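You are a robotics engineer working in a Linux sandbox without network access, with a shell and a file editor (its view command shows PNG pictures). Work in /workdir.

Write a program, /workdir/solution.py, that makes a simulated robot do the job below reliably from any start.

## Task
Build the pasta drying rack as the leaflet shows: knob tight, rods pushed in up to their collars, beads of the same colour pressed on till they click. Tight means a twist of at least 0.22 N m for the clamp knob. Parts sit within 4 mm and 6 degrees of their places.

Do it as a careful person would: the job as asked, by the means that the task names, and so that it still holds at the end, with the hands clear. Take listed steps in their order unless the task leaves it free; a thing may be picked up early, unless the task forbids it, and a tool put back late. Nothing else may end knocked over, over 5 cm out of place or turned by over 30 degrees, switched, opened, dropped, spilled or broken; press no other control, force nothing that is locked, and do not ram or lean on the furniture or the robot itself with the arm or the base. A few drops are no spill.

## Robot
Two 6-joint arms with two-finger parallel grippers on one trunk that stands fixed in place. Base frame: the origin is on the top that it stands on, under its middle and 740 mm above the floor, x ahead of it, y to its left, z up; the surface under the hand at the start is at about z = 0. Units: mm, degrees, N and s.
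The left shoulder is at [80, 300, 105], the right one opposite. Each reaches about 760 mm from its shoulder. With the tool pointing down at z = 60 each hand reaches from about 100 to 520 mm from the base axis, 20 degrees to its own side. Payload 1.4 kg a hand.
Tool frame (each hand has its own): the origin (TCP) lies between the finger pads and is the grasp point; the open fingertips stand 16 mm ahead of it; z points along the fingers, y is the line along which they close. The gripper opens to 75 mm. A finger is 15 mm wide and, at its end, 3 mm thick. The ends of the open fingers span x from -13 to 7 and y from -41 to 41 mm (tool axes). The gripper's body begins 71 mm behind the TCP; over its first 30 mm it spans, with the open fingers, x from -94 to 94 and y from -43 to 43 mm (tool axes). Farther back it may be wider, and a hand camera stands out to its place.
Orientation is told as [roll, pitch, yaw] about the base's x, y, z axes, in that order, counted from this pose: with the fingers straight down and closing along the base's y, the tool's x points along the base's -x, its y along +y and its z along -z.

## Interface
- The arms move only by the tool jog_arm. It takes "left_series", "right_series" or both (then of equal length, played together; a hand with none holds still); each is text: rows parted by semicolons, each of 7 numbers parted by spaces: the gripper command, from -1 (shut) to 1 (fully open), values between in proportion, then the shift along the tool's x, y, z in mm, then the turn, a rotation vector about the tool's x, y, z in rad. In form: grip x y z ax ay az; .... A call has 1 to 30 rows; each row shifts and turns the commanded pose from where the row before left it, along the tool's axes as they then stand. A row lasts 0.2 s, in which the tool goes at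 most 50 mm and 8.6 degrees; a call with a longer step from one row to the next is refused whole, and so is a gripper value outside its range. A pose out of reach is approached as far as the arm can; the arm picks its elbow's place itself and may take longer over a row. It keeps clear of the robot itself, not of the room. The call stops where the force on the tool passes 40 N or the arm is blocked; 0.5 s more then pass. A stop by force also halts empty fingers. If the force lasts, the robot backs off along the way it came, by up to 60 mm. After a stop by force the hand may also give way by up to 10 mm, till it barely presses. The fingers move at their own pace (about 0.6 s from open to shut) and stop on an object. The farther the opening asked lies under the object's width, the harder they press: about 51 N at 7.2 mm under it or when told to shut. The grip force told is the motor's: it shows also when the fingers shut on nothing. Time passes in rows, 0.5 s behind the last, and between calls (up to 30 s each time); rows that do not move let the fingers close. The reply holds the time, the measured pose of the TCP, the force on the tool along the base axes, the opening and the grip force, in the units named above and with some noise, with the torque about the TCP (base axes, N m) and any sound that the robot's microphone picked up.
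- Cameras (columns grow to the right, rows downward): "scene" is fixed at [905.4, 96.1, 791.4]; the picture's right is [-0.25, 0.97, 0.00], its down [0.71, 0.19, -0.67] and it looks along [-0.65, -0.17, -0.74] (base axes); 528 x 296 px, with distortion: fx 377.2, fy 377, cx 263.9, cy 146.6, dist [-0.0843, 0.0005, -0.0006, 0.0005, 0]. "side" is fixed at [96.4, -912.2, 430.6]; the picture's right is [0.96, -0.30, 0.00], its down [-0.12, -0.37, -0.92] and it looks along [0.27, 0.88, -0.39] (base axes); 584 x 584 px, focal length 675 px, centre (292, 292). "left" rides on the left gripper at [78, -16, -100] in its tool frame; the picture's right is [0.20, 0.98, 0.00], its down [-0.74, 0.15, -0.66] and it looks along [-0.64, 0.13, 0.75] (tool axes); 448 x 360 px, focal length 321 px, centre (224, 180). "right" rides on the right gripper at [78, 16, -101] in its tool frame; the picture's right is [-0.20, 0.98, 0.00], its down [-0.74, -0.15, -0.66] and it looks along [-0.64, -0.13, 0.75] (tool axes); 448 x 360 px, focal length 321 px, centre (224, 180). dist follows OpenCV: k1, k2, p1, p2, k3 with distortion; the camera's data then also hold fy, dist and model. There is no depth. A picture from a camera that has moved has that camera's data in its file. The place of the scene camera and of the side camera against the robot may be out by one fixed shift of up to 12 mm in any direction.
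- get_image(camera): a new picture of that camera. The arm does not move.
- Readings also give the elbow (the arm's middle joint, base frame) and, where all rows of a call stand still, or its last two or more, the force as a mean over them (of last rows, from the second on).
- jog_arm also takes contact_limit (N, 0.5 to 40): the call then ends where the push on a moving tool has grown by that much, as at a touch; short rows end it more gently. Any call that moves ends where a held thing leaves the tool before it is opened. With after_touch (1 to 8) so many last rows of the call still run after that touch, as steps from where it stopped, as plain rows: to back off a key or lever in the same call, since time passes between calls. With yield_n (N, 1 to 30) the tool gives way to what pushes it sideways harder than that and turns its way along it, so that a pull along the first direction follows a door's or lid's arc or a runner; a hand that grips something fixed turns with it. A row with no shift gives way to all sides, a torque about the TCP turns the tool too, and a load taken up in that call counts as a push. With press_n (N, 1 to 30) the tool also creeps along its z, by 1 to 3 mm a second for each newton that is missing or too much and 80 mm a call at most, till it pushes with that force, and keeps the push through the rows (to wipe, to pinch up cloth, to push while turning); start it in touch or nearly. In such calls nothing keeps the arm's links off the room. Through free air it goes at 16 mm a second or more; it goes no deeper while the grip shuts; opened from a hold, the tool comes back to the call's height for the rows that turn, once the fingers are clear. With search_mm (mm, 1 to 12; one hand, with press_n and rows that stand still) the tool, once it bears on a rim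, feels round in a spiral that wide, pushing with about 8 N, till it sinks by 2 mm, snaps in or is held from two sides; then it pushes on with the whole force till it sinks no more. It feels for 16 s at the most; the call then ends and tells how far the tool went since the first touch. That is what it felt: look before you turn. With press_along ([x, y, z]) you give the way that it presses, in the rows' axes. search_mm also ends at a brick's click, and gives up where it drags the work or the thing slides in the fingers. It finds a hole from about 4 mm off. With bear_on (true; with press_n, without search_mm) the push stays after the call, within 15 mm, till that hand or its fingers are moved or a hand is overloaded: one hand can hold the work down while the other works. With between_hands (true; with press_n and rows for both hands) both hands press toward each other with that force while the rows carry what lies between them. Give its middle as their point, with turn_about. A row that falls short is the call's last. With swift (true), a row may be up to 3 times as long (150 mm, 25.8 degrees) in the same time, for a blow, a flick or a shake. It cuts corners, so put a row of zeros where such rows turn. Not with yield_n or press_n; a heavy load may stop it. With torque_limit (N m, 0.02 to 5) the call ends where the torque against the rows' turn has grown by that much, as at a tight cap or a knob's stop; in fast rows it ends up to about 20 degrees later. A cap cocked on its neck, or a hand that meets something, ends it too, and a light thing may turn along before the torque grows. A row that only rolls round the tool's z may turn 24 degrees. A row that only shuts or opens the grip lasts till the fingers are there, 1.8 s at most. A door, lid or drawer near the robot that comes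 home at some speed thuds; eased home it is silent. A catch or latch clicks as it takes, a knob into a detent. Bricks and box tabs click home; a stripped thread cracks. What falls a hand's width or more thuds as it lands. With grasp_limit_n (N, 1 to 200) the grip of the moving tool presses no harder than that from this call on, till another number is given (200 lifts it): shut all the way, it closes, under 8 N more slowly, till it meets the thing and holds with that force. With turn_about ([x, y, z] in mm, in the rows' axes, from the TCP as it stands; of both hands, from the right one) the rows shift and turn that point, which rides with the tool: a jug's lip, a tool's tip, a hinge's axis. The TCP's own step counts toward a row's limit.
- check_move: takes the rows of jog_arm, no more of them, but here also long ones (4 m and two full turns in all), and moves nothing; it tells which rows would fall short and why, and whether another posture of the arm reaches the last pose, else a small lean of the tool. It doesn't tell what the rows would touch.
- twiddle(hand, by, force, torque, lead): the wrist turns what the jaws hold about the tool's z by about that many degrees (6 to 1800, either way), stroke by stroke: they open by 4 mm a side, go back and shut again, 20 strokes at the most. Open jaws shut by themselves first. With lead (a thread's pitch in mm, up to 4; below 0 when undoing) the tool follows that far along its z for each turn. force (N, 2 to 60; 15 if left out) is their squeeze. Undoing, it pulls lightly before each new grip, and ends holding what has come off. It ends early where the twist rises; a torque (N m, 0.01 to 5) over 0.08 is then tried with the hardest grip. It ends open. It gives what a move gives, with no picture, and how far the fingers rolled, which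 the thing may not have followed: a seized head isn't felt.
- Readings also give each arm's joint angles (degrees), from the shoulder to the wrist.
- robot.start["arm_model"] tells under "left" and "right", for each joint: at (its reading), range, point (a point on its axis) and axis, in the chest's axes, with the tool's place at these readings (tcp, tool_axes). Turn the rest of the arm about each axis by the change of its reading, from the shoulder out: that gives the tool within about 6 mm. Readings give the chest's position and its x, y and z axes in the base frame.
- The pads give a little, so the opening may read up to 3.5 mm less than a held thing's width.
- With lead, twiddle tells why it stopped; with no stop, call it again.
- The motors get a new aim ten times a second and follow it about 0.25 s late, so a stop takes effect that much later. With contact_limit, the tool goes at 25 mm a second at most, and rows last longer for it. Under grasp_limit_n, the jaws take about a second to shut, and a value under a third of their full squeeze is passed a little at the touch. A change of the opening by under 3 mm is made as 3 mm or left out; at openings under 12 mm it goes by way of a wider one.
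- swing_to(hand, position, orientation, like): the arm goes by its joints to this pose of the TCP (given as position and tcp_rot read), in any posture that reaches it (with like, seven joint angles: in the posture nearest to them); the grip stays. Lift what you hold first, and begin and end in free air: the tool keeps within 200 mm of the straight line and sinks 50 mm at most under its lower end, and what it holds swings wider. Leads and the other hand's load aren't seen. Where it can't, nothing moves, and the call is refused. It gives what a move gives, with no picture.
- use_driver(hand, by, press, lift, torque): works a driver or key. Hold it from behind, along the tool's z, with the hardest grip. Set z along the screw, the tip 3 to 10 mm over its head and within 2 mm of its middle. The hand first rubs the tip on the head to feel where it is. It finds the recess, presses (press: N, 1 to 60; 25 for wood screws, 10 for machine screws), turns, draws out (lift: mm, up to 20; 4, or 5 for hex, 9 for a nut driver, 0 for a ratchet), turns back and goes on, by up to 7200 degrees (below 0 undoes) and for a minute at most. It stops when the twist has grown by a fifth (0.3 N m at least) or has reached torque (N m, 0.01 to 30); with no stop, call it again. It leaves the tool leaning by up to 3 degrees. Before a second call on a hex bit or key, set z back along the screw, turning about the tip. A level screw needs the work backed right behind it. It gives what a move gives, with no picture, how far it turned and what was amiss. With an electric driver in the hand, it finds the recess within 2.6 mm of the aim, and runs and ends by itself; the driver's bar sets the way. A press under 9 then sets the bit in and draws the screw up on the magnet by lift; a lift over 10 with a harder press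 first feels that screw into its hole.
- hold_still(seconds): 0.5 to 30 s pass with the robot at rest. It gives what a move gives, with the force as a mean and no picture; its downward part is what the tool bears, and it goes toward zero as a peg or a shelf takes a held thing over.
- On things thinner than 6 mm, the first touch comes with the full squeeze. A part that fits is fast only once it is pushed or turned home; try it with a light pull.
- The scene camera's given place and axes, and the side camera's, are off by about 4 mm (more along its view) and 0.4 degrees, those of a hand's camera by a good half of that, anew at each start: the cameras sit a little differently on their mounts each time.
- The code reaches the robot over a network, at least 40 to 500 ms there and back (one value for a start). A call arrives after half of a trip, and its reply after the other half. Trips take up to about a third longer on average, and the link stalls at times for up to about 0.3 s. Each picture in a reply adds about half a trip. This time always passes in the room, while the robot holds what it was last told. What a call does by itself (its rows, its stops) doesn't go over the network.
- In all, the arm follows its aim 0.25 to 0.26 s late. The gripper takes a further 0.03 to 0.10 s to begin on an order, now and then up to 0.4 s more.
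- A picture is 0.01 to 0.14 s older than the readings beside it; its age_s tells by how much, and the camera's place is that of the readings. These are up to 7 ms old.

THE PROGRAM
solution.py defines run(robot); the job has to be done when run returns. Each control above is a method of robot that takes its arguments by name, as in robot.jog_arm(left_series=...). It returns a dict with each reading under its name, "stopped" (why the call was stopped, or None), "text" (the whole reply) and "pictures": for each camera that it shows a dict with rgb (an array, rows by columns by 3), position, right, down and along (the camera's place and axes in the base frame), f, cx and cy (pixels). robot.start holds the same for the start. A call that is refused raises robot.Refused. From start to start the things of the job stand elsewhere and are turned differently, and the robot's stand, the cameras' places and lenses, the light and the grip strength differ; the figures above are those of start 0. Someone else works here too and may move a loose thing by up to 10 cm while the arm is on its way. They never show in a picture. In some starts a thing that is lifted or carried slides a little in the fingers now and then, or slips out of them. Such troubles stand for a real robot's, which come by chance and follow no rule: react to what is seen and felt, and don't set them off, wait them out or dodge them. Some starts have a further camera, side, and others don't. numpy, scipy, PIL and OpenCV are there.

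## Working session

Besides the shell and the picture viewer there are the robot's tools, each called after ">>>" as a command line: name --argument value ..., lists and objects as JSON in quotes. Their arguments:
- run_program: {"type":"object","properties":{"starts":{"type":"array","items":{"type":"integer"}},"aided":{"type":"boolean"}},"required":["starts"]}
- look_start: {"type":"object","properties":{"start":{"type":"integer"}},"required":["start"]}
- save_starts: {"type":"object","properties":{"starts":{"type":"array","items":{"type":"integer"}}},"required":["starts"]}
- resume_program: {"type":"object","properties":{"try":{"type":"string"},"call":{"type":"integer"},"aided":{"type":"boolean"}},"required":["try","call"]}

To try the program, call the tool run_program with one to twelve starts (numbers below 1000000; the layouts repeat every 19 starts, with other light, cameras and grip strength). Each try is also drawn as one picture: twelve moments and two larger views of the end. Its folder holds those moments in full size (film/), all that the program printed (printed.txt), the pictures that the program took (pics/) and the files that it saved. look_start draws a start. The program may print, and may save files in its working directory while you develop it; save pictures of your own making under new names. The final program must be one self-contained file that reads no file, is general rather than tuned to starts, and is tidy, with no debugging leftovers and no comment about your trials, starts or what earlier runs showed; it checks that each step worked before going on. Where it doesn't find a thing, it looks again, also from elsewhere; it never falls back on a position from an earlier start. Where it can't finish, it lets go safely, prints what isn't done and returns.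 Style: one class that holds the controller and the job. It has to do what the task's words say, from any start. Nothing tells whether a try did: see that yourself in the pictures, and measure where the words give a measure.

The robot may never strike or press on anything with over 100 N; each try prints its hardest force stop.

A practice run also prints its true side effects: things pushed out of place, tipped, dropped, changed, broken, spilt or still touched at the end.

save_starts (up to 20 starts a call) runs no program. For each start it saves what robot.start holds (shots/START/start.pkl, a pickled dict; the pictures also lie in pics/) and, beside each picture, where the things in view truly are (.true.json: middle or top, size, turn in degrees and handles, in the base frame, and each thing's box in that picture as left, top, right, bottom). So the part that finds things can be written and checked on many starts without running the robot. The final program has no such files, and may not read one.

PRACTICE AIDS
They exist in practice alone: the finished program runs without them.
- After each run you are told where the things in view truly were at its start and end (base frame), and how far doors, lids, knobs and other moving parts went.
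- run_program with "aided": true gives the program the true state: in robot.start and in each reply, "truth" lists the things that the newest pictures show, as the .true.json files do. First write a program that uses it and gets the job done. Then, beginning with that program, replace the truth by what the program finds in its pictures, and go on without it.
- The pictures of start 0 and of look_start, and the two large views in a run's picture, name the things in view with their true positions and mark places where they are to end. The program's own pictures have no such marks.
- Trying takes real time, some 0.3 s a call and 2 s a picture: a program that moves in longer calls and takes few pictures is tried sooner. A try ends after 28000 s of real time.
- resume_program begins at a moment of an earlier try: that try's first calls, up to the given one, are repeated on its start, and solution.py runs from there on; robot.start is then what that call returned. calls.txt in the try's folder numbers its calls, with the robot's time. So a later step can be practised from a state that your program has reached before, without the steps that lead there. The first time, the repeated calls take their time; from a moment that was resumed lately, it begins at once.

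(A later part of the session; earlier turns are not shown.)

>>> run_program --starts '[171,174,156,179,218,166,168,172,173,162,164,169]'

```text
start 171: the program ran to its end; ended at 1172 s after 642 calls; force stops 0; side effects: none; picture: runs/049_start171/film.png
truly, at the start (base frame, mm): pasta rack base middle [394.0, -35.0, 15.0], turned 1.0 degrees; pasta rack post middle [475.0, 280.0, 95.0], turned -90.0 degrees; pasta rack beam middle [395.0, 115.0, 29.0], turned -90.0 degrees; clamp disc middle [420.0, 280.0, 22.0], turned -90.0 degrees; red drying rod middle [355.0, -346.0, 29.0], turned 5.0 degrees; yellow drying rod middle [405.0, -342.0, 29.0], turned 5.0 degrees; green drying rod middle [455.0, -337.0, 29.0], turned 5.0 degrees; blue drying rod middle [305.0, -351.0, 29.0], turned 5.0 degrees; clamp knob middle [484.0, 178.0, 31.0], turned 113.0 degrees; red end bead middle [310.0, 205.0, 26.0], turned 160.0 degrees; yellow end bead middle [365.0, 205.0, 26.0], turned 160.0 degrees; green end bead middle [310.0, 280.0, 26.0], turned 160.0 degrees; blue end bead middle [365.0, 280.0, 26.0], turned 160.0 degrees; rod holder middle [379.0, -344.0, 15.0], turned -85.0 degrees; pasta rack parts holder middle [395.0, 195.0, 9.0], turned -90.0 degrees; pasta drying rack leaflet middle [615.0, -40.0, 133.0], turned -90.0 degrees
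truly, at the end (base frame, mm): pasta rack base middle [363.0, -64.0, 15.0], turned -92.0 degrees; pasta rack post middle [363.0, -64.0, 99.0], turned 88.0 degrees; pasta rack beam middle [363.0, -64.0, 151.0], turned -93.0 degrees; clamp disc middle [363.0, -64.0, 170.0], turned -145.0 degrees; red drying rod middle [275.0, -59.0, 150.0], turned -2.0 degrees; yellow drying rod middle [321.0, -62.0, 150.0], turned -3.0 degrees; green drying rod middle [405.0, -67.0, 150.0], turned -3.0 degrees; blue drying rod middle [451.0, -69.0, 150.0], turned 176.0 degrees; clamp knob middle [363.0, -64.0, 191.0], turned 4.0 degrees; red end bead middle [280.0, 60.0, 150.0], turned -1.0 degrees; yellow end bead middle [327.0, 57.0, 150.0], turned -2.0 degrees; green end bead middle [412.0, 52.0, 150.0], turned -3.0 degrees; blue end bead middle [458.0, 49.0, 150.0], turned 176.0 degrees; rod holder middle [381.0, -344.0, 15.0], turned -85.0 degrees; pasta rack parts holder middle [395.0, 195.0, 9.0], turned -90.0 degrees

start 174: the program ran to its end; ended at 1414 s after 687 calls; force stops 0; side effects: none; picture: runs/049_start174/film.png
truly, at the start (base frame, mm): pasta rack base middle [222.0, 3.0, 15.0], turned -91.0 degrees; pasta rack post middle [325.0, 330.0, 95.0], turned -90.0 degrees; pasta rack beam middle [245.0, 165.0, 29.0], turned -90.0 degrees; clamp disc middle [270.0, 330.0, 22.0], turned -90.0 degrees; red drying rod middle [228.0, -234.0, 29.0], turned 0.0 degrees; yellow drying rod middle [278.0, -234.0, 29.0], turned 0.0 degrees; green drying rod middle [328.0, -234.0, 29.0], turned 0.0 degrees; blue drying rod middle [178.0, -234.0, 29.0], turned 0.0 degrees; clamp knob middle [259.0, 269.0, 31.0], turned -164.0 degrees; red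 end bead middle [160.0, 255.0, 26.0], turned 160.0 degrees; yellow end bead middle [215.0, 255.0, 26.0], turned 160.0 degrees; green end bead middle [160.0, 330.0, 26.0], turned 160.0 degrees; blue end bead middle [215.0, 330.0, 26.0], turned 160.0 degrees; pasta rack parts holder middle [245.0, 245.0, 9.0], turned -90.0 degrees; rod holder middle [252.0, -234.0, 15.0], turned -90.0 degrees; pasta drying rack leaflet middle [465.0, 10.0, 133.0], turned -90.0 degrees
truly, at the end (base frame, mm): pasta rack base middle [226.0, 2.0, 15.0], turned -87.0 degrees; pasta rack post middle [226.0, 2.0, 99.0], turned -87.0 degrees; pasta rack beam middle [226.0, 2.0, 151.0], turned -89.0 degrees; clamp disc middle [226.0, 3.0, 170.0], turned 156.0 degrees; red drying rod middle [138.0, 0.0, 150.0], turned 1.0 degrees; yellow drying rod middle [184.0, 1.0, 150.0], turned 2.0 degrees; green drying rod middle [268.0, 3.0, 150.0], turned 2.0 degrees; blue drying rod middle [314.0, 4.0, 150.0], turned 180.0 degrees; clamp knob middle [226.0, 2.0, 191.0], turned 27.0 degrees; red end bead middle [136.0, 119.0, 150.0], turned 180.0 degrees; yellow end bead middle [180.0, 120.0, 150.0], turned 93.0 degrees; green end bead middle [266.0, 122.0, 150.0], turned 179.0 degrees; blue end bead middle [314.0, 123.0, 150.0], turned 178.0 degrees; pasta rack parts holder middle [245.0, 245.0, 9.0], turned -90.0 degrees; rod holder middle [255.0, -234.0, 15.0], turned -89.0 degrees; pasta drying rack leaflet middle [465.0, 10.0, 133.0], turned -90.0 degrees
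Trouble: no hand can move the green bead
Trouble: no hand can move the green bead
Trouble: no hand can move the green bead
Trouble: no hand can move the green bead
Trouble: no hand can move the red bead
Trouble: no hand can move the red bead

start 156: the program ran to its end; ended at 1085 s after 623 calls; force stops 0; side effects: none; picture: runs/049_start156/film.png
truly, at the start (base frame, mm): pasta rack base middle [232.0, -33.0, 15.0], turned -86.0 degrees; pasta rack post middle [375.0, 280.0, 95.0], turned -90.0 degrees; pasta rack beam middle [206.0, 123.0, 29.0], turned -70.0 degrees; clamp disc middle [363.0, 233.0, 22.0], turned 171.0 degrees; red drying rod middle [264.0, -300.0, 29.0], turned -1.0 degrees; yellow drying rod middle [314.0, -301.0, 29.0], turned -1.0 degrees; green drying rod middle [364.0, -302.0, 29.0], turned -1.0 degrees; blue drying rod middle [214.0, -299.0, 29.0], turned -1.0 degrees; clamp knob middle [357.0, 168.0, 31.0], turned 104.0 degrees; red end bead middle [210.0, 205.0, 26.0], turned 160.0 degrees; yellow end bead middle [265.0, 205.0, 26.0], turned 160.0 degrees; green end bead middle [210.0, 280.0, 26.0], turned 160.0 degrees; blue end bead middle [265.0, 280.0, 26.0], turned 160.0 degrees; rod holder middle [288.0, -300.0, 15.0], turned -91.0 degrees; pasta rack parts holder middle [295.0, 195.0, 9.0], turned -90.0 degrees; pasta drying rack leaflet middle [515.0, -40.0, 133.0], turned -90.0 degrees
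truly, at the end (base frame, mm): pasta rack base middle [232.0, -33.0, 15.0], turned -86.0 degrees; pasta rack post middle [232.0, -33.0, 99.0], turned -86.0 degrees; pasta rack beam middle [232.0, -33.0, 151.0], turned -88.0 degrees; clamp disc middle [232.0, -33.0, 170.0], turned 105.0 degrees; red drying rod middle [144.0, -37.0, 150.0], turned -177.0 degrees; yellow drying rod middle [189.0, -35.0, 150.0], turned -178.0 degrees; green drying rod middle [274.0, -32.0, 150.0], turned -178.0 degrees; blue drying rod middle [320.0, -30.0, 150.0], turned -178.0 degrees; clamp knob middle [232.0, -33.0, 191.0], turned -13.0 degrees; red end bead middle [138.0, 82.0, 150.0], turned 176.0 degrees; yellow end bead middle [185.0, 84.0, 150.0], turned -178.0 degrees; green end bead middle [269.0, 87.0, 150.0], turned -178.0 degrees; blue end bead middle [315.0, 89.0, 150.0], turned 180.0 degrees; rod holder middle [290.0, -301.0, 15.0], turned -91.0 degrees; pasta rack parts holder middle [295.0, 195.0, 9.0], turned -90.0 degrees; pasta drying rack leaflet middle [515.0, -40.0, 133.0], turned -90.0 degrees

start 179: the program ran to its end; ended at 1076 s after 674 calls; force stops 0; side effects: none; picture: runs/049_start179/film.png
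truly, at the start (base frame, mm): pasta rack base middle [304.0, -96.0, 15.0], turned -88.0 degrees; pasta rack post middle [457.0, 221.0, 95.0], turned -92.0 degrees; pasta rack beam middle [338.0, 83.0, 29.0], turned 93.0 degrees; clamp disc middle [402.0, 223.0, 22.0], turned -92.0 degrees; red drying rod middle [356.0, -361.0, 29.0], turned 9.0 degrees; yellow drying rod middle [406.0, -353.0, 29.0], turned 9.0 degrees; green drying rod middle [455.0, -345.0, 29.0], turned 9.0 degrees; blue drying rod middle [307.0, -369.0, 29.0], turned 9.0 degrees; clamp knob middle [487.0, 166.0, 31.0], turned 122.0 degrees; red end bead middle [290.0, 152.0, 26.0], turned 157.0 degrees; yellow end bead middle [344.0, 150.0, 26.0], turned 157.0 degrees; green end bead middle [293.0, 227.0, 26.0], turned 157.0 degrees; blue end bead middle [347.0, 225.0, 26.0], turned 157.0 degrees; rod holder middle [380.0, -357.0, 15.0], turned -81.0 degrees; pasta rack parts holder middle [374.0, 139.0, 9.0], turned -92.0 degrees; pasta drying rack leaflet middle [615.0, -90.0, 133.0], turned -90.0 degrees
truly, at the end (base frame, mm): pasta rack base middle [304.0, -96.0, 15.0], turned -89.0 degrees; pasta rack post middle [304.0, -96.0, 99.0], turned -89.0 degrees; pasta rack beam middle [304.0, -96.0, 151.0], turned -91.0 degrees; clamp disc middle [304.0, -96.0, 170.0], turned -139.0 degrees; red drying rod middle [215.0, -95.0, 150.0], turned 180.0 degrees; yellow drying rod middle [261.0, -96.0, 150.0], turned 180.0 degrees; green drying rod middle [346.0, -97.0, 150.0], turned 0.0 degrees; blue drying rod middle [391.0, -97.0, 150.0], turned 180.0 degrees; clamp knob middle [304.0, -96.0, 191.0], turned 4.0 degrees; red end bead middle [216.0, 24.0, 150.0], turned 0.0 degrees; yellow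 end bead middle [262.0, 23.0, 150.0], turned 1.0 degrees; green end bead middle [346.0, 22.0, 150.0], turned 0.0 degrees; blue end bead middle [391.0, 22.0, 150.0], turned 9.0 degrees; rod holder middle [380.0, -357.0, 15.0], turned -81.0 degrees; pasta rack parts holder middle [374.0, 139.0, 9.0], turned -92.0 degrees
Trouble: the yellow bead is not where it was

start 218: the program ran to its end; ended at 1184 s after 681 calls; force stops 0; side effects: none; picture: runs/049_start218/film.png
truly, at the start (base frame, mm): pasta rack base middle [246.0, -32.0, 15.0], turned 97.0 degrees; pasta rack post middle [415.0, 279.0, 95.0], turned -92.0 degrees; pasta rack beam middle [316.0, 139.0, 29.0], turned 83.0 degrees; clamp disc middle [360.0, 282.0, 22.0], turned -92.0 degrees; red drying rod middle [318.0, -324.0, 29.0], turned 4.0 degrees; yellow drying rod middle [368.0, -320.0, 29.0], turned 4.0 degrees; green drying rod middle [418.0, -316.0, 29.0], turned 4.0 degrees; blue drying rod middle [268.0, -328.0, 29.0], turned 4.0 degrees; clamp knob middle [542.0, 236.0, 15.0], turned 85.0 degrees; red end bead middle [247.0, 211.0, 26.0], turned 157.0 degrees; yellow end bead middle [302.0, 209.0, 26.0], turned 157.0 degrees; green end bead middle [250.0, 286.0, 26.0], turned 157.0 degrees; blue end bead middle [305.0, 284.0, 26.0], turned 157.0 degrees; rod holder middle [343.0, -322.0, 15.0], turned -86.0 degrees; pasta rack parts holder middle [331.0, 198.0, 9.0], turned -92.0 degrees; pasta drying rack leaflet middle [565.0, -40.0, 133.0], turned -90.0 degrees
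truly, at the end (base frame, mm): pasta rack base middle [251.0, -20.0, 15.0], turned 90.0 degrees; pasta rack post middle [251.0, -20.0, 99.0], turned -91.0 degrees; pasta rack beam middle [252.0, -20.0, 151.0], turned -92.0 degrees; clamp disc middle [252.0, -20.0, 170.0], turned -162.0 degrees; red drying rod middle [163.0, -18.0, 150.0], turned 178.0 degrees; yellow drying rod middle [210.0, -19.0, 150.0], turned 0.0 degrees; green drying rod middle [294.0, -22.0, 150.0], turned -2.0 degrees; blue drying rod middle [339.0, -23.0, 150.0], turned 177.0 degrees; clamp knob middle [251.0, -20.0, 191.0], turned 120.0 degrees; red end bead middle [166.0, 102.0, 150.0], turned 1.0 degrees; yellow end bead middle [211.0, 100.0, 150.0], turned 178.0 degrees; green end bead middle [298.0, 97.0, 150.0], turned 176.0 degrees; blue end bead middle [344.0, 96.0, 150.0], turned 177.0 degrees; rod holder middle [344.0, -322.0, 15.0], turned -86.0 degrees; pasta rack parts holder middle [331.0, 198.0, 9.0], turned -92.0 degrees; pasta drying rack leaflet middle [565.0, -40.0, 133.0], turned -90.0 degrees
Trouble: the beam is not where it was
Trouble: the knob is not where it was

start 166: the program ran to its end; ended at 1346 s after 703 calls; force stops 0; side effects: none; picture: runs/049_start166/film.png
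truly, at the start (base frame, mm): pasta rack base middle [371.0, -100.0, 15.0], turned -96.0 degrees; pasta rack post middle [461.0, 227.0, 95.0], turned -96.0 degrees; pasta rack beam middle [335.0, 48.0, 29.0], turned -87.0 degrees; clamp disc middle [501.0, 173.0, 18.0], turned 12.0 degrees; red drying rod middle [351.0, -398.0, 29.0], turned 11.0 degrees; yellow drying rod middle [400.0, -388.0, 29.0], turned 11.0 degrees; green drying rod middle [449.0, -378.0, 29.0], turned 11.0 degrees; blue drying rod middle [302.0, -408.0, 29.0], turned 11.0 degrees; clamp knob middle [411.0, 177.0, 31.0], turned -4.0 degrees; red end bead middle [289.0, 169.0, 26.0], turned 154.0 degrees; yellow end bead middle [343.0, 164.0, 26.0], turned 154.0 degrees; green end bead middle [296.0, 244.0, 26.0], turned 154.0 degrees; blue end bead middle [351.0, 238.0, 26.0], turned 154.0 degrees; rod holder middle [375.0, -393.0, 15.0], turned -79.0 degrees; pasta rack parts holder middle [372.0, 151.0, 9.0], turned -96.0 degrees; pasta drying rack leaflet middle [615.0, -90.0, 133.0], turned -90.0 degrees
truly, at the end (base frame, mm): pasta rack base middle [371.0, -100.0, 15.0], turned -96.0 degrees; pasta rack post middle [371.0, -100.0, 99.0], turned -96.0 degrees; pasta rack beam middle [371.0, -100.0, 151.0], turned -97.0 degrees; clamp disc middle [371.0, -100.0, 170.0], turned 55.0 degrees; red drying rod middle [284.0, -89.0, 150.0], turned 173.0 degrees; yellow drying rod middle [330.0, -95.0, 150.0], turned 173.0 degrees; green drying rod middle [413.0, -106.0, 150.0], turned 172.0 degrees; blue drying rod middle [458.0, -112.0, 150.0], turned 171.0 degrees; clamp knob middle [371.0, -100.0, 191.0], turned -71.0 degrees; red end bead middle [299.0, 29.0, 150.0], turned 140.0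 degrees; yellow end bead middle [344.0, 23.0, 150.0], turned 6.0 degrees; green end bead middle [429.0, 12.0, 150.0], turned 172.0 degrees; blue end bead middle [476.0, 6.0, 150.0], turned 171.0 degrees; rod holder middle [375.0, -393.0, 15.0], turned -78.0 degrees; pasta rack parts holder middle [372.0, 151.0, 9.0], turned -96.0 degrees
Trouble: the disc is not where it was

start 168: the program ran to its end; ended at 1362 s after 774 calls; force stops 0; side effects: none; picture: runs/049_start168/film.png
truly, at the start (base frame, mm): pasta rack base middle [222.0, -88.0, 15.0], turned -86.0 degrees; pasta rack post middle [363.0, 224.0, 95.0], turned -95.0 degrees; pasta rack beam middle [210.0, 74.0, 29.0], turned -67.0 degrees; clamp disc middle [308.0, 229.0, 22.0], turned -95.0 degrees; red drying rod middle [263.0, -342.0, 29.0], turned -2.0 degrees; yellow drying rod middle [313.0, -344.0, 29.0], turned -2.0 degrees; green drying rod middle [363.0, -346.0, 29.0], turned -2.0 degrees; blue drying rod middle [213.0, -340.0, 29.0], turned -2.0 degrees; clamp knob middle [353.0, 122.0, 31.0], turned -25.0 degrees; red end bead middle [192.0, 163.0, 26.0], turned 155.0 degrees; yellow end bead middle [247.0, 158.0, 26.0], turned 155.0 degrees; green end bead middle [198.0, 238.0, 26.0], turned 155.0 degrees; blue end bead middle [253.0, 233.0, 26.0], turned 155.0 degrees; rod holder middle [288.0, -343.0, 15.0], turned -92.0 degrees; pasta rack parts holder middle [276.0, 146.0, 9.0], turned -95.0 degrees; pasta drying rack leaflet middle [515.0, -90.0, 133.0], turned -90.0 degrees
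truly, at the end (base frame, mm): pasta rack base middle [279.0, -75.0, 15.0], turned -92.0 degrees; pasta rack post middle [279.0, -75.0, 99.0], turned -92.0 degrees; pasta rack beam middle [279.0, -75.0, 151.0], turned -93.0 degrees; clamp disc middle [279.0, -74.0, 170.0], turned -144.0 degrees; red drying rod middle [191.0, -70.0, 150.0], turned 177.0 degrees; yellow drying rod middle [237.0, -73.0, 150.0], turned 177.0 degrees; green drying rod middle [321.0, -77.0, 150.0], turned -3.0 degrees; blue drying rod middle [367.0, -79.0, 150.0], turned 176.0 degrees; clamp knob middle [279.0, -75.0, 191.0], turned -132.0 degrees; red end bead middle [196.0, 49.0, 150.0], turned -1.0 degrees; yellow end bead middle [241.0, 46.0, 150.0], turned -1.0 degrees; green end bead middle [327.0, 42.0, 150.0], turned -3.0 degrees; blue end bead middle [375.0, 40.0, 150.0], turned -3.0 degrees; rod holder middle [288.0, -343.0, 15.0], turned -92.0 degrees; pasta rack parts holder middle [276.0, 146.0, 9.0], turned -95.0 degrees; pasta drying rack leaflet middle [515.0, -90.0, 133.0], turned -90.0 degrees
Trouble: the green rod is stuck in its hole

start 172: the program ran to its end; ended at 1054 s after 635 calls; force stops 0; side effects: none; picture: runs/049_start172/film.png
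truly, at the start (base frame, mm): pasta rack base middle [310.0, -75.0, 15.0], turned -105.0 degrees; pasta rack post middle [459.0, 247.0, 95.0], turned -90.0 degrees; pasta rack beam middle [379.0, 83.0, 29.0], turned -90.0 degrees; clamp disc middle [404.0, 247.0, 22.0], turned -90.0 degrees; red drying rod middle [354.0, -341.0, 29.0], turned 1.0 degrees; yellow drying rod middle [404.0, -341.0, 29.0], turned 1.0 degrees; green drying rod middle [454.0, -340.0, 29.0], turned 1.0 degrees; blue drying rod middle [304.0, -342.0, 29.0], turned 1.0 degrees; clamp knob middle [469.0, 172.0, 31.0], turned -70.0 degrees; red end bead middle [294.0, 173.0, 26.0], turned 159.0 degrees; yellow end bead middle [349.0, 173.0, 26.0], turned 159.0 degrees; green end bead middle [294.0, 248.0, 26.0], turned 159.0 degrees; blue end bead middle [349.0, 248.0, 26.0], turned 159.0 degrees; rod holder middle [378.0, -341.0, 15.0], turned -89.0 degrees; pasta rack parts holder middle [379.0, 163.0, 9.0], turned -90.0 degrees; pasta drying rack leaflet middle [615.0, -90.0, 133.0], turned -90.0 degrees
truly, at the end (base frame, mm): pasta rack base middle [310.0, -75.0, 15.0], turned -105.0 degrees; pasta rack post middle [310.0, -75.0, 99.0], turned -106.0 degrees; pasta rack beam middle [310.0, -75.0, 151.0], turned -107.0 degrees; clamp disc middle [309.0, -74.0, 170.0], turned -145.0 degrees; red drying rod middle [226.0, -49.0, 150.0], turned -17.0 degrees; yellow drying rod middle [269.0, -63.0, 150.0], turned -16.0 degrees; green drying rod middle [350.0, -87.0, 150.0], turned -17.0 degrees; blue drying rod middle [394.0, -101.0, 150.0], turned -17.0 degrees; clamp knob middle [310.0, -75.0, 191.0], turned 162.0 degrees; red end bead middle [260.0, 65.0, 150.0], turned -15.0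 degrees; yellow end bead middle [303.0, 52.0, 150.0], turned -15.0 degrees; green end bead middle [384.0, 27.0, 150.0], turned 163.0 degrees; blue end bead middle [429.0, 13.0, 150.0], turned 163.0 degrees; rod holder middle [378.0, -341.0, 15.0], turned -89.0 degrees; pasta rack parts holder middle [379.0, 163.0, 9.0], turned -90.0 degrees

start 173: the program ran to its end; ended at 1187 s after 419 calls; force stops 0; side effects: none; picture: runs/049_start173/film.png
truly, at the start (base frame, mm): pasta rack base middle [220.0, -96.0, 15.0], turned -91.0 degrees; pasta rack post middle [406.0, 244.0, 95.0], turned -91.0 degrees; pasta rack beam middle [322.0, 81.0, 29.0], turned -91.0 degrees; clamp disc middle [351.0, 245.0, 22.0], turned -91.0 degrees; red drying rod middle [297.0, -368.0, 29.0], turned 8.0 degrees; yellow drying rod middle [347.0, -361.0, 29.0], turned 8.0 degrees; green drying rod middle [396.0, -354.0, 29.0], turned 8.0 degrees; blue drying rod middle [248.0, -375.0, 29.0], turned 8.0 degrees; clamp knob middle [346.0, 151.0, 31.0], turned -2.0 degrees; red end bead middle [239.0, 173.0, 26.0], turned 158.0 degrees; yellow end bead middle [294.0, 171.0, 26.0], turned 158.0 degrees; green end bead middle [241.0, 248.0, 26.0], turned 158.0 degrees; blue end bead middle [296.0, 246.0, 26.0], turned 158.0 degrees; pasta rack parts holder middle [324.0, 161.0, 9.0], turned -91.0 degrees; rod holder middle [321.0, -365.0, 15.0], turned -82.0 degrees; pasta drying rack leaflet middle [561.0, -96.0, 133.0], turned -90.0 degrees
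truly, at the end (base frame, mm): pasta rack base middle [255.0, -76.0, 15.0], turned -91.0 degrees; pasta rack post middle [255.0, -76.0, 99.0], turned -92.0 degrees; pasta rack beam middle [255.0, -77.0, 151.0], turned -93.0 degrees; clamp disc middle [255.0, -76.0, 170.0], turned -142.0 degrees; red drying rod middle [297.0, -368.0, 29.0], turned 8.0 degrees; yellow drying rod middle [213.0, -77.0, 151.0], turned -171.0 degrees; green drying rod middle [297.0, -79.0, 151.0], turned -14.0 degrees; blue drying rod middle [343.0, -82.0, 151.0], turned -172.0 degrees; clamp knob middle [255.0, -77.0, 191.0], turned -112.0 degrees; yellow end bead middle [294.0, 171.0, 26.0], turned 158.0 degrees; green end bead middle [241.0, 248.0, 26.0], turned 158.0 degrees; blue end bead middle [296.0, 246.0, 26.0], turned 158.0 degrees; rod holder middle [321.0, -365.0, 15.0], turned -82.0 degrees; pasta rack parts holder middle [324.0, 161.0, 9.0], turned -91.0 degrees; pasta drying rack leaflet middle [561.0, -96.0, 133.0], turned -90.0 degrees
Trouble: there is no room to turn the red rod round
Trouble: there is no room to turn the red rod round
Trouble: there is no room to turn the red rod round
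Trouble: there is no room to turn the red rod round
Trouble: there is no room to turn the red rod round
Trouble: there is no room to turn the red rod round
Trouble: there is no room to turn the red rod round
Trouble: there is no room to turn the red rod round
Trouble: there is no room to turn the red rod round
Trouble: there is no room to turn the red rod round
Not done: red rod, blue bead, green bead, yellow bead, red bead, last check of the blue rod, last check of the green rod, last check of the yellow rod, last check of the red rod

start 162: the program ran to its end; ended at 1052 s after 628 calls; force stops 0; side effects: none; picture: runs/049_start162/film.png
truly, at the start (base frame, mm): pasta rack base middle [278.0, 11.0, 15.0], turned -81.0 degrees; pasta rack post middle [407.0, 335.0, 95.0], turned -87.0 degrees; pasta rack beam middle [337.0, 165.0, 29.0], turned -87.0 degrees; clamp disc middle [352.0, 331.0, 22.0], turned -87.0 degrees; red drying rod middle [299.0, -261.0, 29.0], turned 11.0 degrees; yellow drying rod middle [348.0, -252.0, 29.0], turned 11.0 degrees; green drying rod middle [397.0, -243.0, 29.0], turned 11.0 degrees; blue drying rod middle [250.0, -271.0, 29.0], turned 11.0 degrees; clamp knob middle [382.0, 228.0, 31.0], turned -102.0 degrees; red end bead middle [247.0, 250.0, 26.0], turned 163.0 degrees; yellow end bead middle [301.0, 253.0, 26.0], turned 163.0 degrees; green end bead middle [242.0, 325.0, 26.0], turned 163.0 degrees; blue end bead middle [297.0, 328.0, 26.0], turned 163.0 degrees; pasta rack parts holder middle [332.0, 245.0, 9.0], turned -87.0 degrees; rod holder middle [323.0, -257.0, 15.0], turned -79.0 degrees; pasta drying rack leaflet middle [565.0, 10.0, 133.0], turned -90.0 degrees
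truly, at the end (base frame, mm): pasta rack base middle [278.0, 11.0, 15.0], turned -82.0 degrees; pasta rack post middle [278.0, 11.0, 99.0], turned -83.0 degrees; pasta rack beam middle [278.0, 11.0, 151.0], turned -84.0 degrees; clamp disc middle [278.0, 12.0, 170.0], turned -148.0 degrees; red drying rod middle [191.0, 1.0, 150.0], turned 7.0 degrees; yellow drying rod middle [236.0, 6.0, 150.0], turned -174.0 degrees; green drying rod middle [321.0, 15.0, 150.0], turned 7.0 degrees; blue drying rod middle [366.0, 21.0, 150.0], turned 5.0 degrees; clamp knob middle [278.0, 11.0, 191.0], turned 145.0 degrees; red end bead middle [177.0, 119.0, 150.0], turned -175.0 degrees; yellow end bead middle [223.0, 124.0, 150.0], turned -175.0 degrees; green end bead middle [307.0, 134.0, 150.0], turned 171.0 degrees; blue end bead middle [355.0, 139.0, 150.0], turned 11.0 degrees; rod holder middle [324.0, -257.0, 15.0], turned -79.0 degrees; pasta rack parts holder middle [332.0, 245.0, 9.0], turned -87.0 degrees

start 164: the program ran to its end; ended at 1383 s after 719 calls; force stops 0; side effects: none; picture: runs/049_start164/film.png
truly, at the start (base frame, mm): pasta rack base middle [348.0, -32.0, 15.0], turned -86.0 degrees; pasta rack post middle [475.0, 280.0, 95.0], turned -90.0 degrees; pasta rack beam middle [395.0, 115.0, 29.0], turned -90.0 degrees; clamp disc middle [417.0, 291.0, 22.0], turned 14.0 degrees; red drying rod middle [359.0, -285.0, 29.0], turned 4.0 degrees; yellow drying rod middle [409.0, -281.0, 29.0], turned 4.0 degrees; green drying rod middle [459.0, -278.0, 29.0], turned 4.0 degrees; blue drying rod middle [309.0, -288.0, 29.0], turned 4.0 degrees; clamp knob middle [468.0, 179.0, 31.0], turned 144.0 degrees; red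 end bead middle [310.0, 205.0, 26.0], turned 160.0 degrees; yellow end bead middle [365.0, 205.0, 26.0], turned 160.0 degrees; green end bead middle [310.0, 280.0, 26.0], turned 160.0 degrees; blue end bead middle [365.0, 280.0, 26.0], turned 160.0 degrees; rod holder middle [383.0, -283.0, 15.0], turned -86.0 degrees; pasta rack parts holder middle [395.0, 195.0, 9.0], turned -90.0 degrees; pasta drying rack leaflet middle [615.0, -40.0, 133.0], turned -90.0 degrees
truly, at the end (base frame, mm): pasta rack base middle [334.0, 11.0, 15.0], turned -93.0 degrees; pasta rack post middle [339.0, 37.0, 90.0], turned -52.0 degrees; pasta rack beam middle [378.0, 60.0, 116.0], turned -53.0 degrees; clamp disc middle [392.0, 68.0, 126.0], turned -29.0 degrees; red drying rod middle [379.0, -18.0, 178.0], turned 25.0 degrees; yellow drying rod middle [369.0, 36.0, 150.0], turned 37.0 degrees; green drying rod middle [436.0, 19.0, 62.0], turned 31.0 degrees; blue drying rod middle [446.0, 47.0, 32.0], turned 42.0 degrees; clamp knob middle [408.0, 77.0, 136.0], turned 85.0 degrees; red end bead middle [329.0, 192.0, 26.0], turned -12.0 degrees; yellow end bead middle [320.0, 142.0, 28.0], turned -94.0 degrees; green end bead middle [367.0, 112.0, 91.0], turned 29.0 degrees; blue end bead middle [374.0, 141.0, 51.0], turned 44.0 degrees; rod holder middle [384.0, -283.0, 15.0], turned -86.0 degrees; pasta rack parts holder middle [396.0, 205.0, 9.0], turned -92.0 degrees
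Trouble: the yellow bead did not click
Trouble: the yellow rod is not where it was
Trouble: the yellow rod is not where it was
Trouble: the yellow bead is not where it was
Trouble: the yellow bead is not where it was
Trouble: the yellow rod is not where it was
Trouble: the yellow bead is not where it was
Trouble: no hand can move the yellow bead
Trouble: no hand can move the yellow bead
Trouble: the yellow bead is not where it was
Not done: yellow bead, red bead, last check of the blue rod, last check of the green rod, last check of the yellow rod, last check of the red rod

start 169: the program ran to its end; ended at 985 s after 589 calls; force stops 0; side effects: none; picture: runs/049_start169/film.png
truly, at the start (base frame, mm): pasta rack base middle [284.0, 12.0, 15.0], turned -87.0 degrees; pasta rack post middle [375.0, 330.0, 95.0], turned -90.0 degrees; pasta rack beam middle [295.0, 165.0, 29.0], turned -90.0 degrees; clamp disc middle [320.0, 330.0, 22.0], turned -90.0 degrees; red drying rod middle [273.0, -260.0, 29.0], turned 0.0 degrees; yellow drying rod middle [323.0, -260.0, 29.0], turned 0.0 degrees; green drying rod middle [373.0, -260.0, 29.0], turned 0.0 degrees; blue drying rod middle [223.0, -260.0, 29.0], turned 0.0 degrees; clamp knob middle [336.0, 255.0, 31.0], turned 18.0 degrees; red end bead middle [210.0, 255.0, 26.0], turned 160.0 degrees; yellow end bead middle [265.0, 255.0, 26.0], turned 160.0 degrees; green end bead middle [210.0, 330.0, 26.0], turned 160.0 degrees; blue end bead middle [265.0, 330.0, 26.0], turned 160.0 degrees; pasta rack parts holder middle [295.0, 245.0, 9.0], turned -90.0 degrees; rod holder middle [297.0, -260.0, 15.0], turned -90.0 degrees; pasta drying rack leaflet middle [515.0, 10.0, 133.0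], turned -90.0 degrees
truly, at the end (base frame, mm): pasta rack base middle [284.0, 13.0, 15.0], turned -87.0 degrees; pasta rack post middle [285.0, 12.0, 99.0], turned -88.0 degrees; pasta rack beam middle [285.0, 12.0, 151.0], turned -89.0 degrees; clamp disc middle [285.0, 12.0, 170.0], turned 174.0 degrees; red drying rod middle [197.0, 11.0, 150.0], turned 1.0 degrees; yellow drying rod middle [243.0, 11.0, 150.0], turned 1.0 degrees; green drying rod middle [327.0, 13.0, 150.0], turned 1.0 degrees; blue drying rod middle [373.0, 14.0, 150.0], turned 0.0 degrees; clamp knob middle [285.0, 12.0, 191.0], turned -101.0 degrees; red end bead middle [195.0, 130.0, 150.0], turned -180.0 degrees; yellow end bead middle [240.0, 130.0, 150.0], turned -180.0 degrees; green end bead middle [325.0, 132.0, 150.0], turned 179.0 degrees; blue end bead middle [373.0, 133.0, 150.0], turned 65.0 degrees; rod holder middle [297.0, -260.0, 15.0], turned -90.0 degrees; pasta rack parts holder middle [295.0, 245.0, 9.0], turned -90.0 degrees; pasta drying rack leaflet middle [515.0, 10.0, 133.0], turned -90.0 degrees
```

```bash
cd /workdir && ls runs | tail -15 && cat runs/049_start164/printed.txt && echo ------- && cat runs/049_start173/printed.txt && wc -l src/*.py
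```

```text
047_start3
047_start7
048_start7
049_start156
049_start162
049_start164
049_start166
049_start168
049_start169
049_start171
049_start172
049_start173
049_start174
049_start179
049_start218
Trouble: the yellow bead did not click
Trouble: the yellow rod is not where it was
Trouble: the yellow rod is not where it was
Trouble: the yellow bead is not where it was
Trouble: the yellow bead is not where it was
Trouble: the yellow rod is not where it was
Trouble: the yellow bead is not where it was
Trouble: no hand can move the yellow bead
Trouble: no hand can move the yellow bead
Trouble: the yellow bead is not where it was
Not done: yellow bead, red bead, last check of the blue rod, last check of the green rod, last check of the yellow rod, last check of the red rod
-------
Trouble: there is no room to turn the red rod round
Trouble: there is no room to turn the red rod round
Trouble: there is no room to turn the red rod round
Trouble: there is no room to turn the red rod round
Trouble: there is no room to turn the red rod round
Trouble: there is no room to turn the red rod round
Trouble: there is no room to turn the red rod round
Trouble: there is no room to turn the red rod round
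Trouble: there is no room to turn the red rod round
Trouble: there is no room to turn the red rod round
Not done: red rod, blue bead, green bead, yellow bead, red bead, last check of the blue rod, last check of the green rod, last check of the yellow rod, last check of the red rod
   333 src/a_geom.py
   200 src/b_vision.py
   265 src/c_parts.py
   118 src/d_arm.py
   331 src/e_see.py
   283 src/f_move.py
   157 src/g_find.py
   200 src/h_hands.py
   233 src/i_fit.py
   253 src/j_job.py
     4 src/z_run.py
  2377 total
```

```bash
cd /workdir && cat src/j_job.py
```

```text
    # ------------------------------------------------------------ the job

    def rack_trouble(self, base, hands, limit):
        """How awkward the rest of the job is with the base at a pose and one of the hands for the beam.

        Over the limit it counts as infinite."""
        obstacles = [self.body(name) for name in ("leaflet", "mast") if self.known(name)]
        post = base @ SEATS["post"].local
        beam, total = post @ SEATS["beam"].local, 0
        parents = {"red rod": beam, "red bead": beam @ SEATS["red rod"].local, "blue rod": beam,
                   "blue bead": beam @ SEATS["blue rod"].local, "beam": post}
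        for name, parent in parents.items():
            kind, least = kind_of(name), limit - total
            for (rank, grasp), hand in product(enumerate(kind.grasps), hands if name == "beam" else kind.hands):
                cost, _ = self.best_seat(hand, name, grasp, least - 0.7 * rank, parent, obstacles)
                least = min(least, cost + 0.7 * rank)
            total += least
            if total >= limit - 1e-6:
                return np.inf
        return total

    def slide_way(self, goal, margin=7.0):
        """Poses of the base, from where it is to a goal, along which it touches nothing; or None."""
        start, shape = self.place("base"), self.things["base"].shape
        others = self.solids(["base", *self.fitted])

        def room(T):
            return min(gap_between((shape, shifted(T, -2 * Z)), body, 10) for body in others)

        least = min(room(start), margin - 1) - 0.5
        for corner in (blend(start, goal, 0.5), pose(goal[:3, 3], start[:3, :3]), pose(start[:3, 3], goal[:3, :3])):
            way = paced([start, corner, goal], 15)
            if room(goal) > margin and all(room(T) > least for T in way):
                return way
        return None

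    def best_base_way(self):
        """The way to a place where both hands can work on the rack; empty if the base is well enough where it is."""
        start, hands = self.place("base"), {hand for hand, _ in self.takes_of("beam")} or HANDS
        if np.isfinite(self.rack_trouble(start, hands, GOOD_RACK)):
            return []
        goals = [flat(x, y, 0, yaw) for x, y, yaw in grid(range(230, 400, 20), range(-90, 31, 20), range(-10, 26, 7))]
        best = (3 * GOOD_RACK, [])
        for effort, i in sorted((size_of(offset(start, goal)) @ (0.03, 0.05), i) for i, goal in enumerate(goals)):
            if effort + EASIEST_RACK > best[0]:
                break
            way = self.slide_way(goals[i])
            if way:
                best = min(best, (effort + self.rack_trouble(goals[i], hands, best[0] - effort), way),
                           key=lambda choice: choice[0])
        return best[1]

    def drag_base(self, way):
        """Takes the post and slides the base along as much of a way as one grasp allows."""
        kind, post, best = kind_of("post"), self.things["post"].local, (0, 0, None, None)
        for hand, same, (rank, grasp) in product(HANDS, kind.sames, enumerate(kind.grasps)):
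            obstacles, cost, count = self.obstacles(hand, ["post", "base", OTHER[hand]]), 0, 0
            if self.trouble(hand, [self.place("post") @ same @ grasp @ pose(-APPROACH * Z)], obstacles, 60) < 8:
                for T in way:
                    cost = max(cost, strain(self.arms[hand], T @ post @ same @ grasp)
                               + self.trouble(hand, [T @ post @ same @ grasp], obstacles, 60))
                    if cost > 8:
                        break
                    count += 1
            best = max(best, (count, -cost - rank, hand, same @ grasp), key=lambda choice: choice[:2])
        count, _, hand, grasp = best
        need(count, "no hand can move the base")
        self.grip(hand, "post", grasp)
        held = inv(self.place("base")) @ self.place(hand)
        for first in range(0, count, 4):
            part = way[first:min(first + 4, count)]
            step = part[-1][:3, 3] - (self.place(hand) @ inv(held))[:3, 3]
            force = DRAG_FORCE * unit(step * (1, 1, 0)) * min(np.linalg.norm(step) / 20, 1) * (first + 4 < count)
            self.drive({hand: self.commands(hand, [T @ held for T in part], 8, force, point=inv(held)[:3, 3])})
        T = self.place(hand) @ inv(held)
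        self.put_lying("base", flat(*T[:2, 3], 0, yaw_of(T)), 4, 3)
        self.release(hand)
        self.see_or_lose(hand, "post")

    def place_base(self):
        """Slides the base, if need be, till its length points away from the robot and there is room round it."""
        for _ in range(4):
            self.locate("base")
            if abs(wrap(yaw_of(self.place("base")) - 10)) > 90:
                self.put_lying("base", self.place("base") @ flat(0, 0, 0, 180), 2, 1)
            way = self.best_base_way()
            if not way or (size_of(offset(way[0], way[-1])) < (15, 6)).all():
                return
            self.drag_base(way)

    def free_beam(self):
        """Slides the base away from a beam that lies too near it for the fingers, and lays the beam elsewhere."""
        base, beam = self.place("base"), self.place("beam")
        if beam[2, 3] > BASE_TOP + 5 or gap_between(self.body("base"), self.body("beam"), 15) >= 15:
            return
        across = unit(np.cross(beam[:3, 0], Z))
        away = across * np.sign(across @ (base - beam)[:3, 3])
        way = next(filter(None, (self.slide_way(shifted(base, length * away), 1) for length in range(40, 9, -5))), None)
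        if way:
            self.drag_base(way)
            self.things["beam"].lost = True
            self.locate("beam")
            self.lay_anew("beam", self.gives_of("beam") or list(product(HANDS, kind_of("beam").grasps)))

    def fit_beam(self):
        if "beam" not in self.fitted and "beam" not in self.holdings():
            self.locate("beam")
            if not self.takes_of("beam"):
                self.free_beam()
            self.place_base()
        self.fit("beam")

    def start_knob(self):
        """Sets the knob on the stud."""
        if "knob" not in self.fitted:
            hand, local = self.insert("knob")
            self.move(hand, self.tool_at("knob", local, KNOB_TRAVEL), 5, -SEATS["knob"].force * Z)
            self.release(hand, KNOB_TRAVEL)

    def knob_tool(self, yaw):
        return flat(*self.place("knob")[:3, 3], yaw) @ kind_of("knob").grasps[0]

    def knob_stroke(self):
        """The hand with the widest stroke on the knob, and the stroke's compass directions, clockwise."""
        strokes = []
        for hand, arm in self.arms.items():
            obstacles = self.obstacles(hand, [OTHER[hand], "post", "disc", "knob"])
            yaws = bearing(arm, self.place("knob")[:3, 3]) + np.arange(55, -56, -10)
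            free = [self.trouble(hand, [self.knob_tool(yaw)], obstacles, 50) < 3 for yaw in yaws]
            stretches = groupby(zip(yaws, free), lambda entry: entry[1])
            strokes += [(hand, [yaw for yaw, _ in stretch]) for good, stretch in stretches if good]
        need(strokes, "no hand can turn the knob")
        return max(strokes, key=lambda stroke: len(stroke[1]))

    def twist_on_knob(self, hand, reply):
        lever = (self.place(hand) - self.place("knob"))[:3, 3] / 1000
        return reply[hand + "_moment"][2] + np.cross(lever, self.arms[hand].force)[2]

    def swivel(self, hand, yaw, pace=45.0, force=(0, 0, 0), **options):
        """Turns the tool about the knob's axis to a compass direction."""
        turns = yaw + np.linspace(wrap(heading_of(self.place(hand)) - yaw), 0, 12)
        return self.drive({hand: self.commands(hand, [self.knob_tool(turn) for turn in turns], pace, force)}, **options)

    def wring(self, hand, yaws):
        """Turns the knob on in small steps, through one stroke at the most. Tells whether it is tight."""
        for yaw in np.arange(yaws[0] - 4, yaws[-1], -4):
            reply = self.move(hand, self.knob_tool(yaw), 20, -5 * Z)
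            if self.twist_on_knob(hand, reply) > TIGHT and self.twist_on_knob(hand, self.pause(hand, 3)) > TIGHT:
                return True
        return False

    def tighten_knob(self):
        """Turns the knob down stroke by stroke, and from the first resistance on in small steps till it is tight."""
        self.start_knob()
        self.renew_rack()
        hand, yaws = self.knob_stroke()
        knob, middle, snug, tight = self.things["knob"], np.mean(yaws), False, False
        self.make_room(hand)
        self.set_gap(hand, 48)
        need(self.travel(hand, self.knob_tool(middle) @ pose(-40 * Z)), "there is no way to the knob")
        for stroke in range(45):
            if stroke % 4 == 0 or snug:
                self.loosen("knob", doubt((0, 0, 0.7), 0))
                self.see_or_lose(hand, "knob")
            self.weigh(hand)
            if stroke == 0:
                self.move(hand, self.knob_tool(middle), 10)
            self.swivel(hand, yaws[0])
            self.settle(hand, self.knob_tool(yaws[0]), within=1.5, tries=1)
            self.set_gap(hand, 0)
            need(abs(self.arms[hand].gap - kind_of("knob").widths[0]) < 3, "the jaws missed the knob")
            if snug:
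                tight = self.wring(hand, yaws)
            else:
                snug = not self.swivel(hand, yaws[-1], 40, -3 * Z * (stroke < 5), torque_limit=0.3)["done"]
            sunk = wrap(yaws[0] - heading_of(self.place(hand))) / 360 * KNOB_PITCH
            knob.local = shifted(knob.local, -min(sunk, max(self.short_of_seat("knob"), 0)) * Z)
            if snug or stroke < 5:
                self.move(hand, self.place(hand))
            self.set_gap(hand, 48)
            if tight:
                break
        self.swivel(hand, middle)
        self.move(hand, self.place(hand) @ pose(-40 * Z), 10)
        need(tight, "the knob does not get tight")
        need(self.is_home("knob"), "the knob is stuck above the disc")

    def press_bead(self, name, rod):
        """Presses the bead and its rod together, one in each hand, harder and harder till it clicks.

        Where no click is heard, the bead must bear a light pull."""
        way, tools = self.place(rod)[:3, 1], {hand: self.place(hand) for hand in HANDS}
        points = {"left": self.things[name].local[:3, 3], "right": np.zeros(3)}
        for force in (3, 7, *range(11, SEATS[name].force + 1, 3), -4):
            reply = self.drive({hand: self.commands(hand, [tools[hand]], 5, sign * force * way, point=points[hand])
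                                for hand, sign in (("left", -1), ("right", 1))})
            if re.search("click|snap", str(reply.get("heard"))) or force < 0 and self.near_seat(name, 2, 3):
                self.fitted.add(name)
            strayed = max(size_of(offset(tools[hand], self.place(hand)))[0] for hand in HANDS) > 18
            if name in self.fitted or strayed or not (reply["done"] or "blocked" in str(reply["stopped"])):
                break
        self.drive({hand: self.commands(hand, [tools[hand] if force > 0 else self.place(hand)], 8) for hand in HANDS})
        need(name in self.fitted, f"the {name} did not click")

    def fit_bead(self, name):
        rod = SEATS[name].parent
        if name not in self.fitted:
            hand, local = self.bring(name)
            steady = self.take_hold(rod, STEADYING)
            self.enter(hand, name, local)
            self.press_bead(name, rod)
            self.release(hand)
            self.push_home(*steady)

    def put_down(self):
        """Lays down whatever the hands still hold; it then has to be looked for anew."""
        for name in self.holdings():
            self.lay_anew(name, list(product(HANDS, kind_of(name).holds)))
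            self.things[name].lost = True

    def give_up(self):
        self.recover()
        self.put_down()

    def attempt(self, step, *arguments):
        """Tries a step several times, from other sides and in tighter postures. Tells whether it has worked."""
        for count, self.swerve in enumerate((0, 0, 20, -20, 35, -35, 10, -10, 0, 25)):
            self.guard = SELF_GUARDS[count > 1]
            try:
                if count:
                    self.recover()
                if count in (3, 6):
                    self.put_down()
                step(*arguments)
                return True
            except Exception as error:
                print("Trouble:", error)
        return False

    def build(self):
        rods, beads = ([f"{colour} {kind}" for colour in COLOURS] for kind in ("rod", "bead"))
        steps = [("finding the parts", self.survey), ("post", self.fit, "post"), ("beam", self.fit_beam),
                 ("disc", self.fit, "disc"), ("knob", self.start_knob), ("tightening the knob", self.tighten_knob),
                 *((rod, self.fit, rod) for rod in rods), *((bead, self.fit_bead, bead) for bead in beads),
                 *((f"last check of the {rod}", self.fit, rod) for rod in rods)]
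        while steps and self.attempt(*steps[0][1:]):
            del steps[0]
        if steps:
            print("Not done:", ", ".join(step[0] for step in steps))
            self.attempt(self.give_up)
        for hand in HANDS:
            self.attempt(self.park, hand)
```

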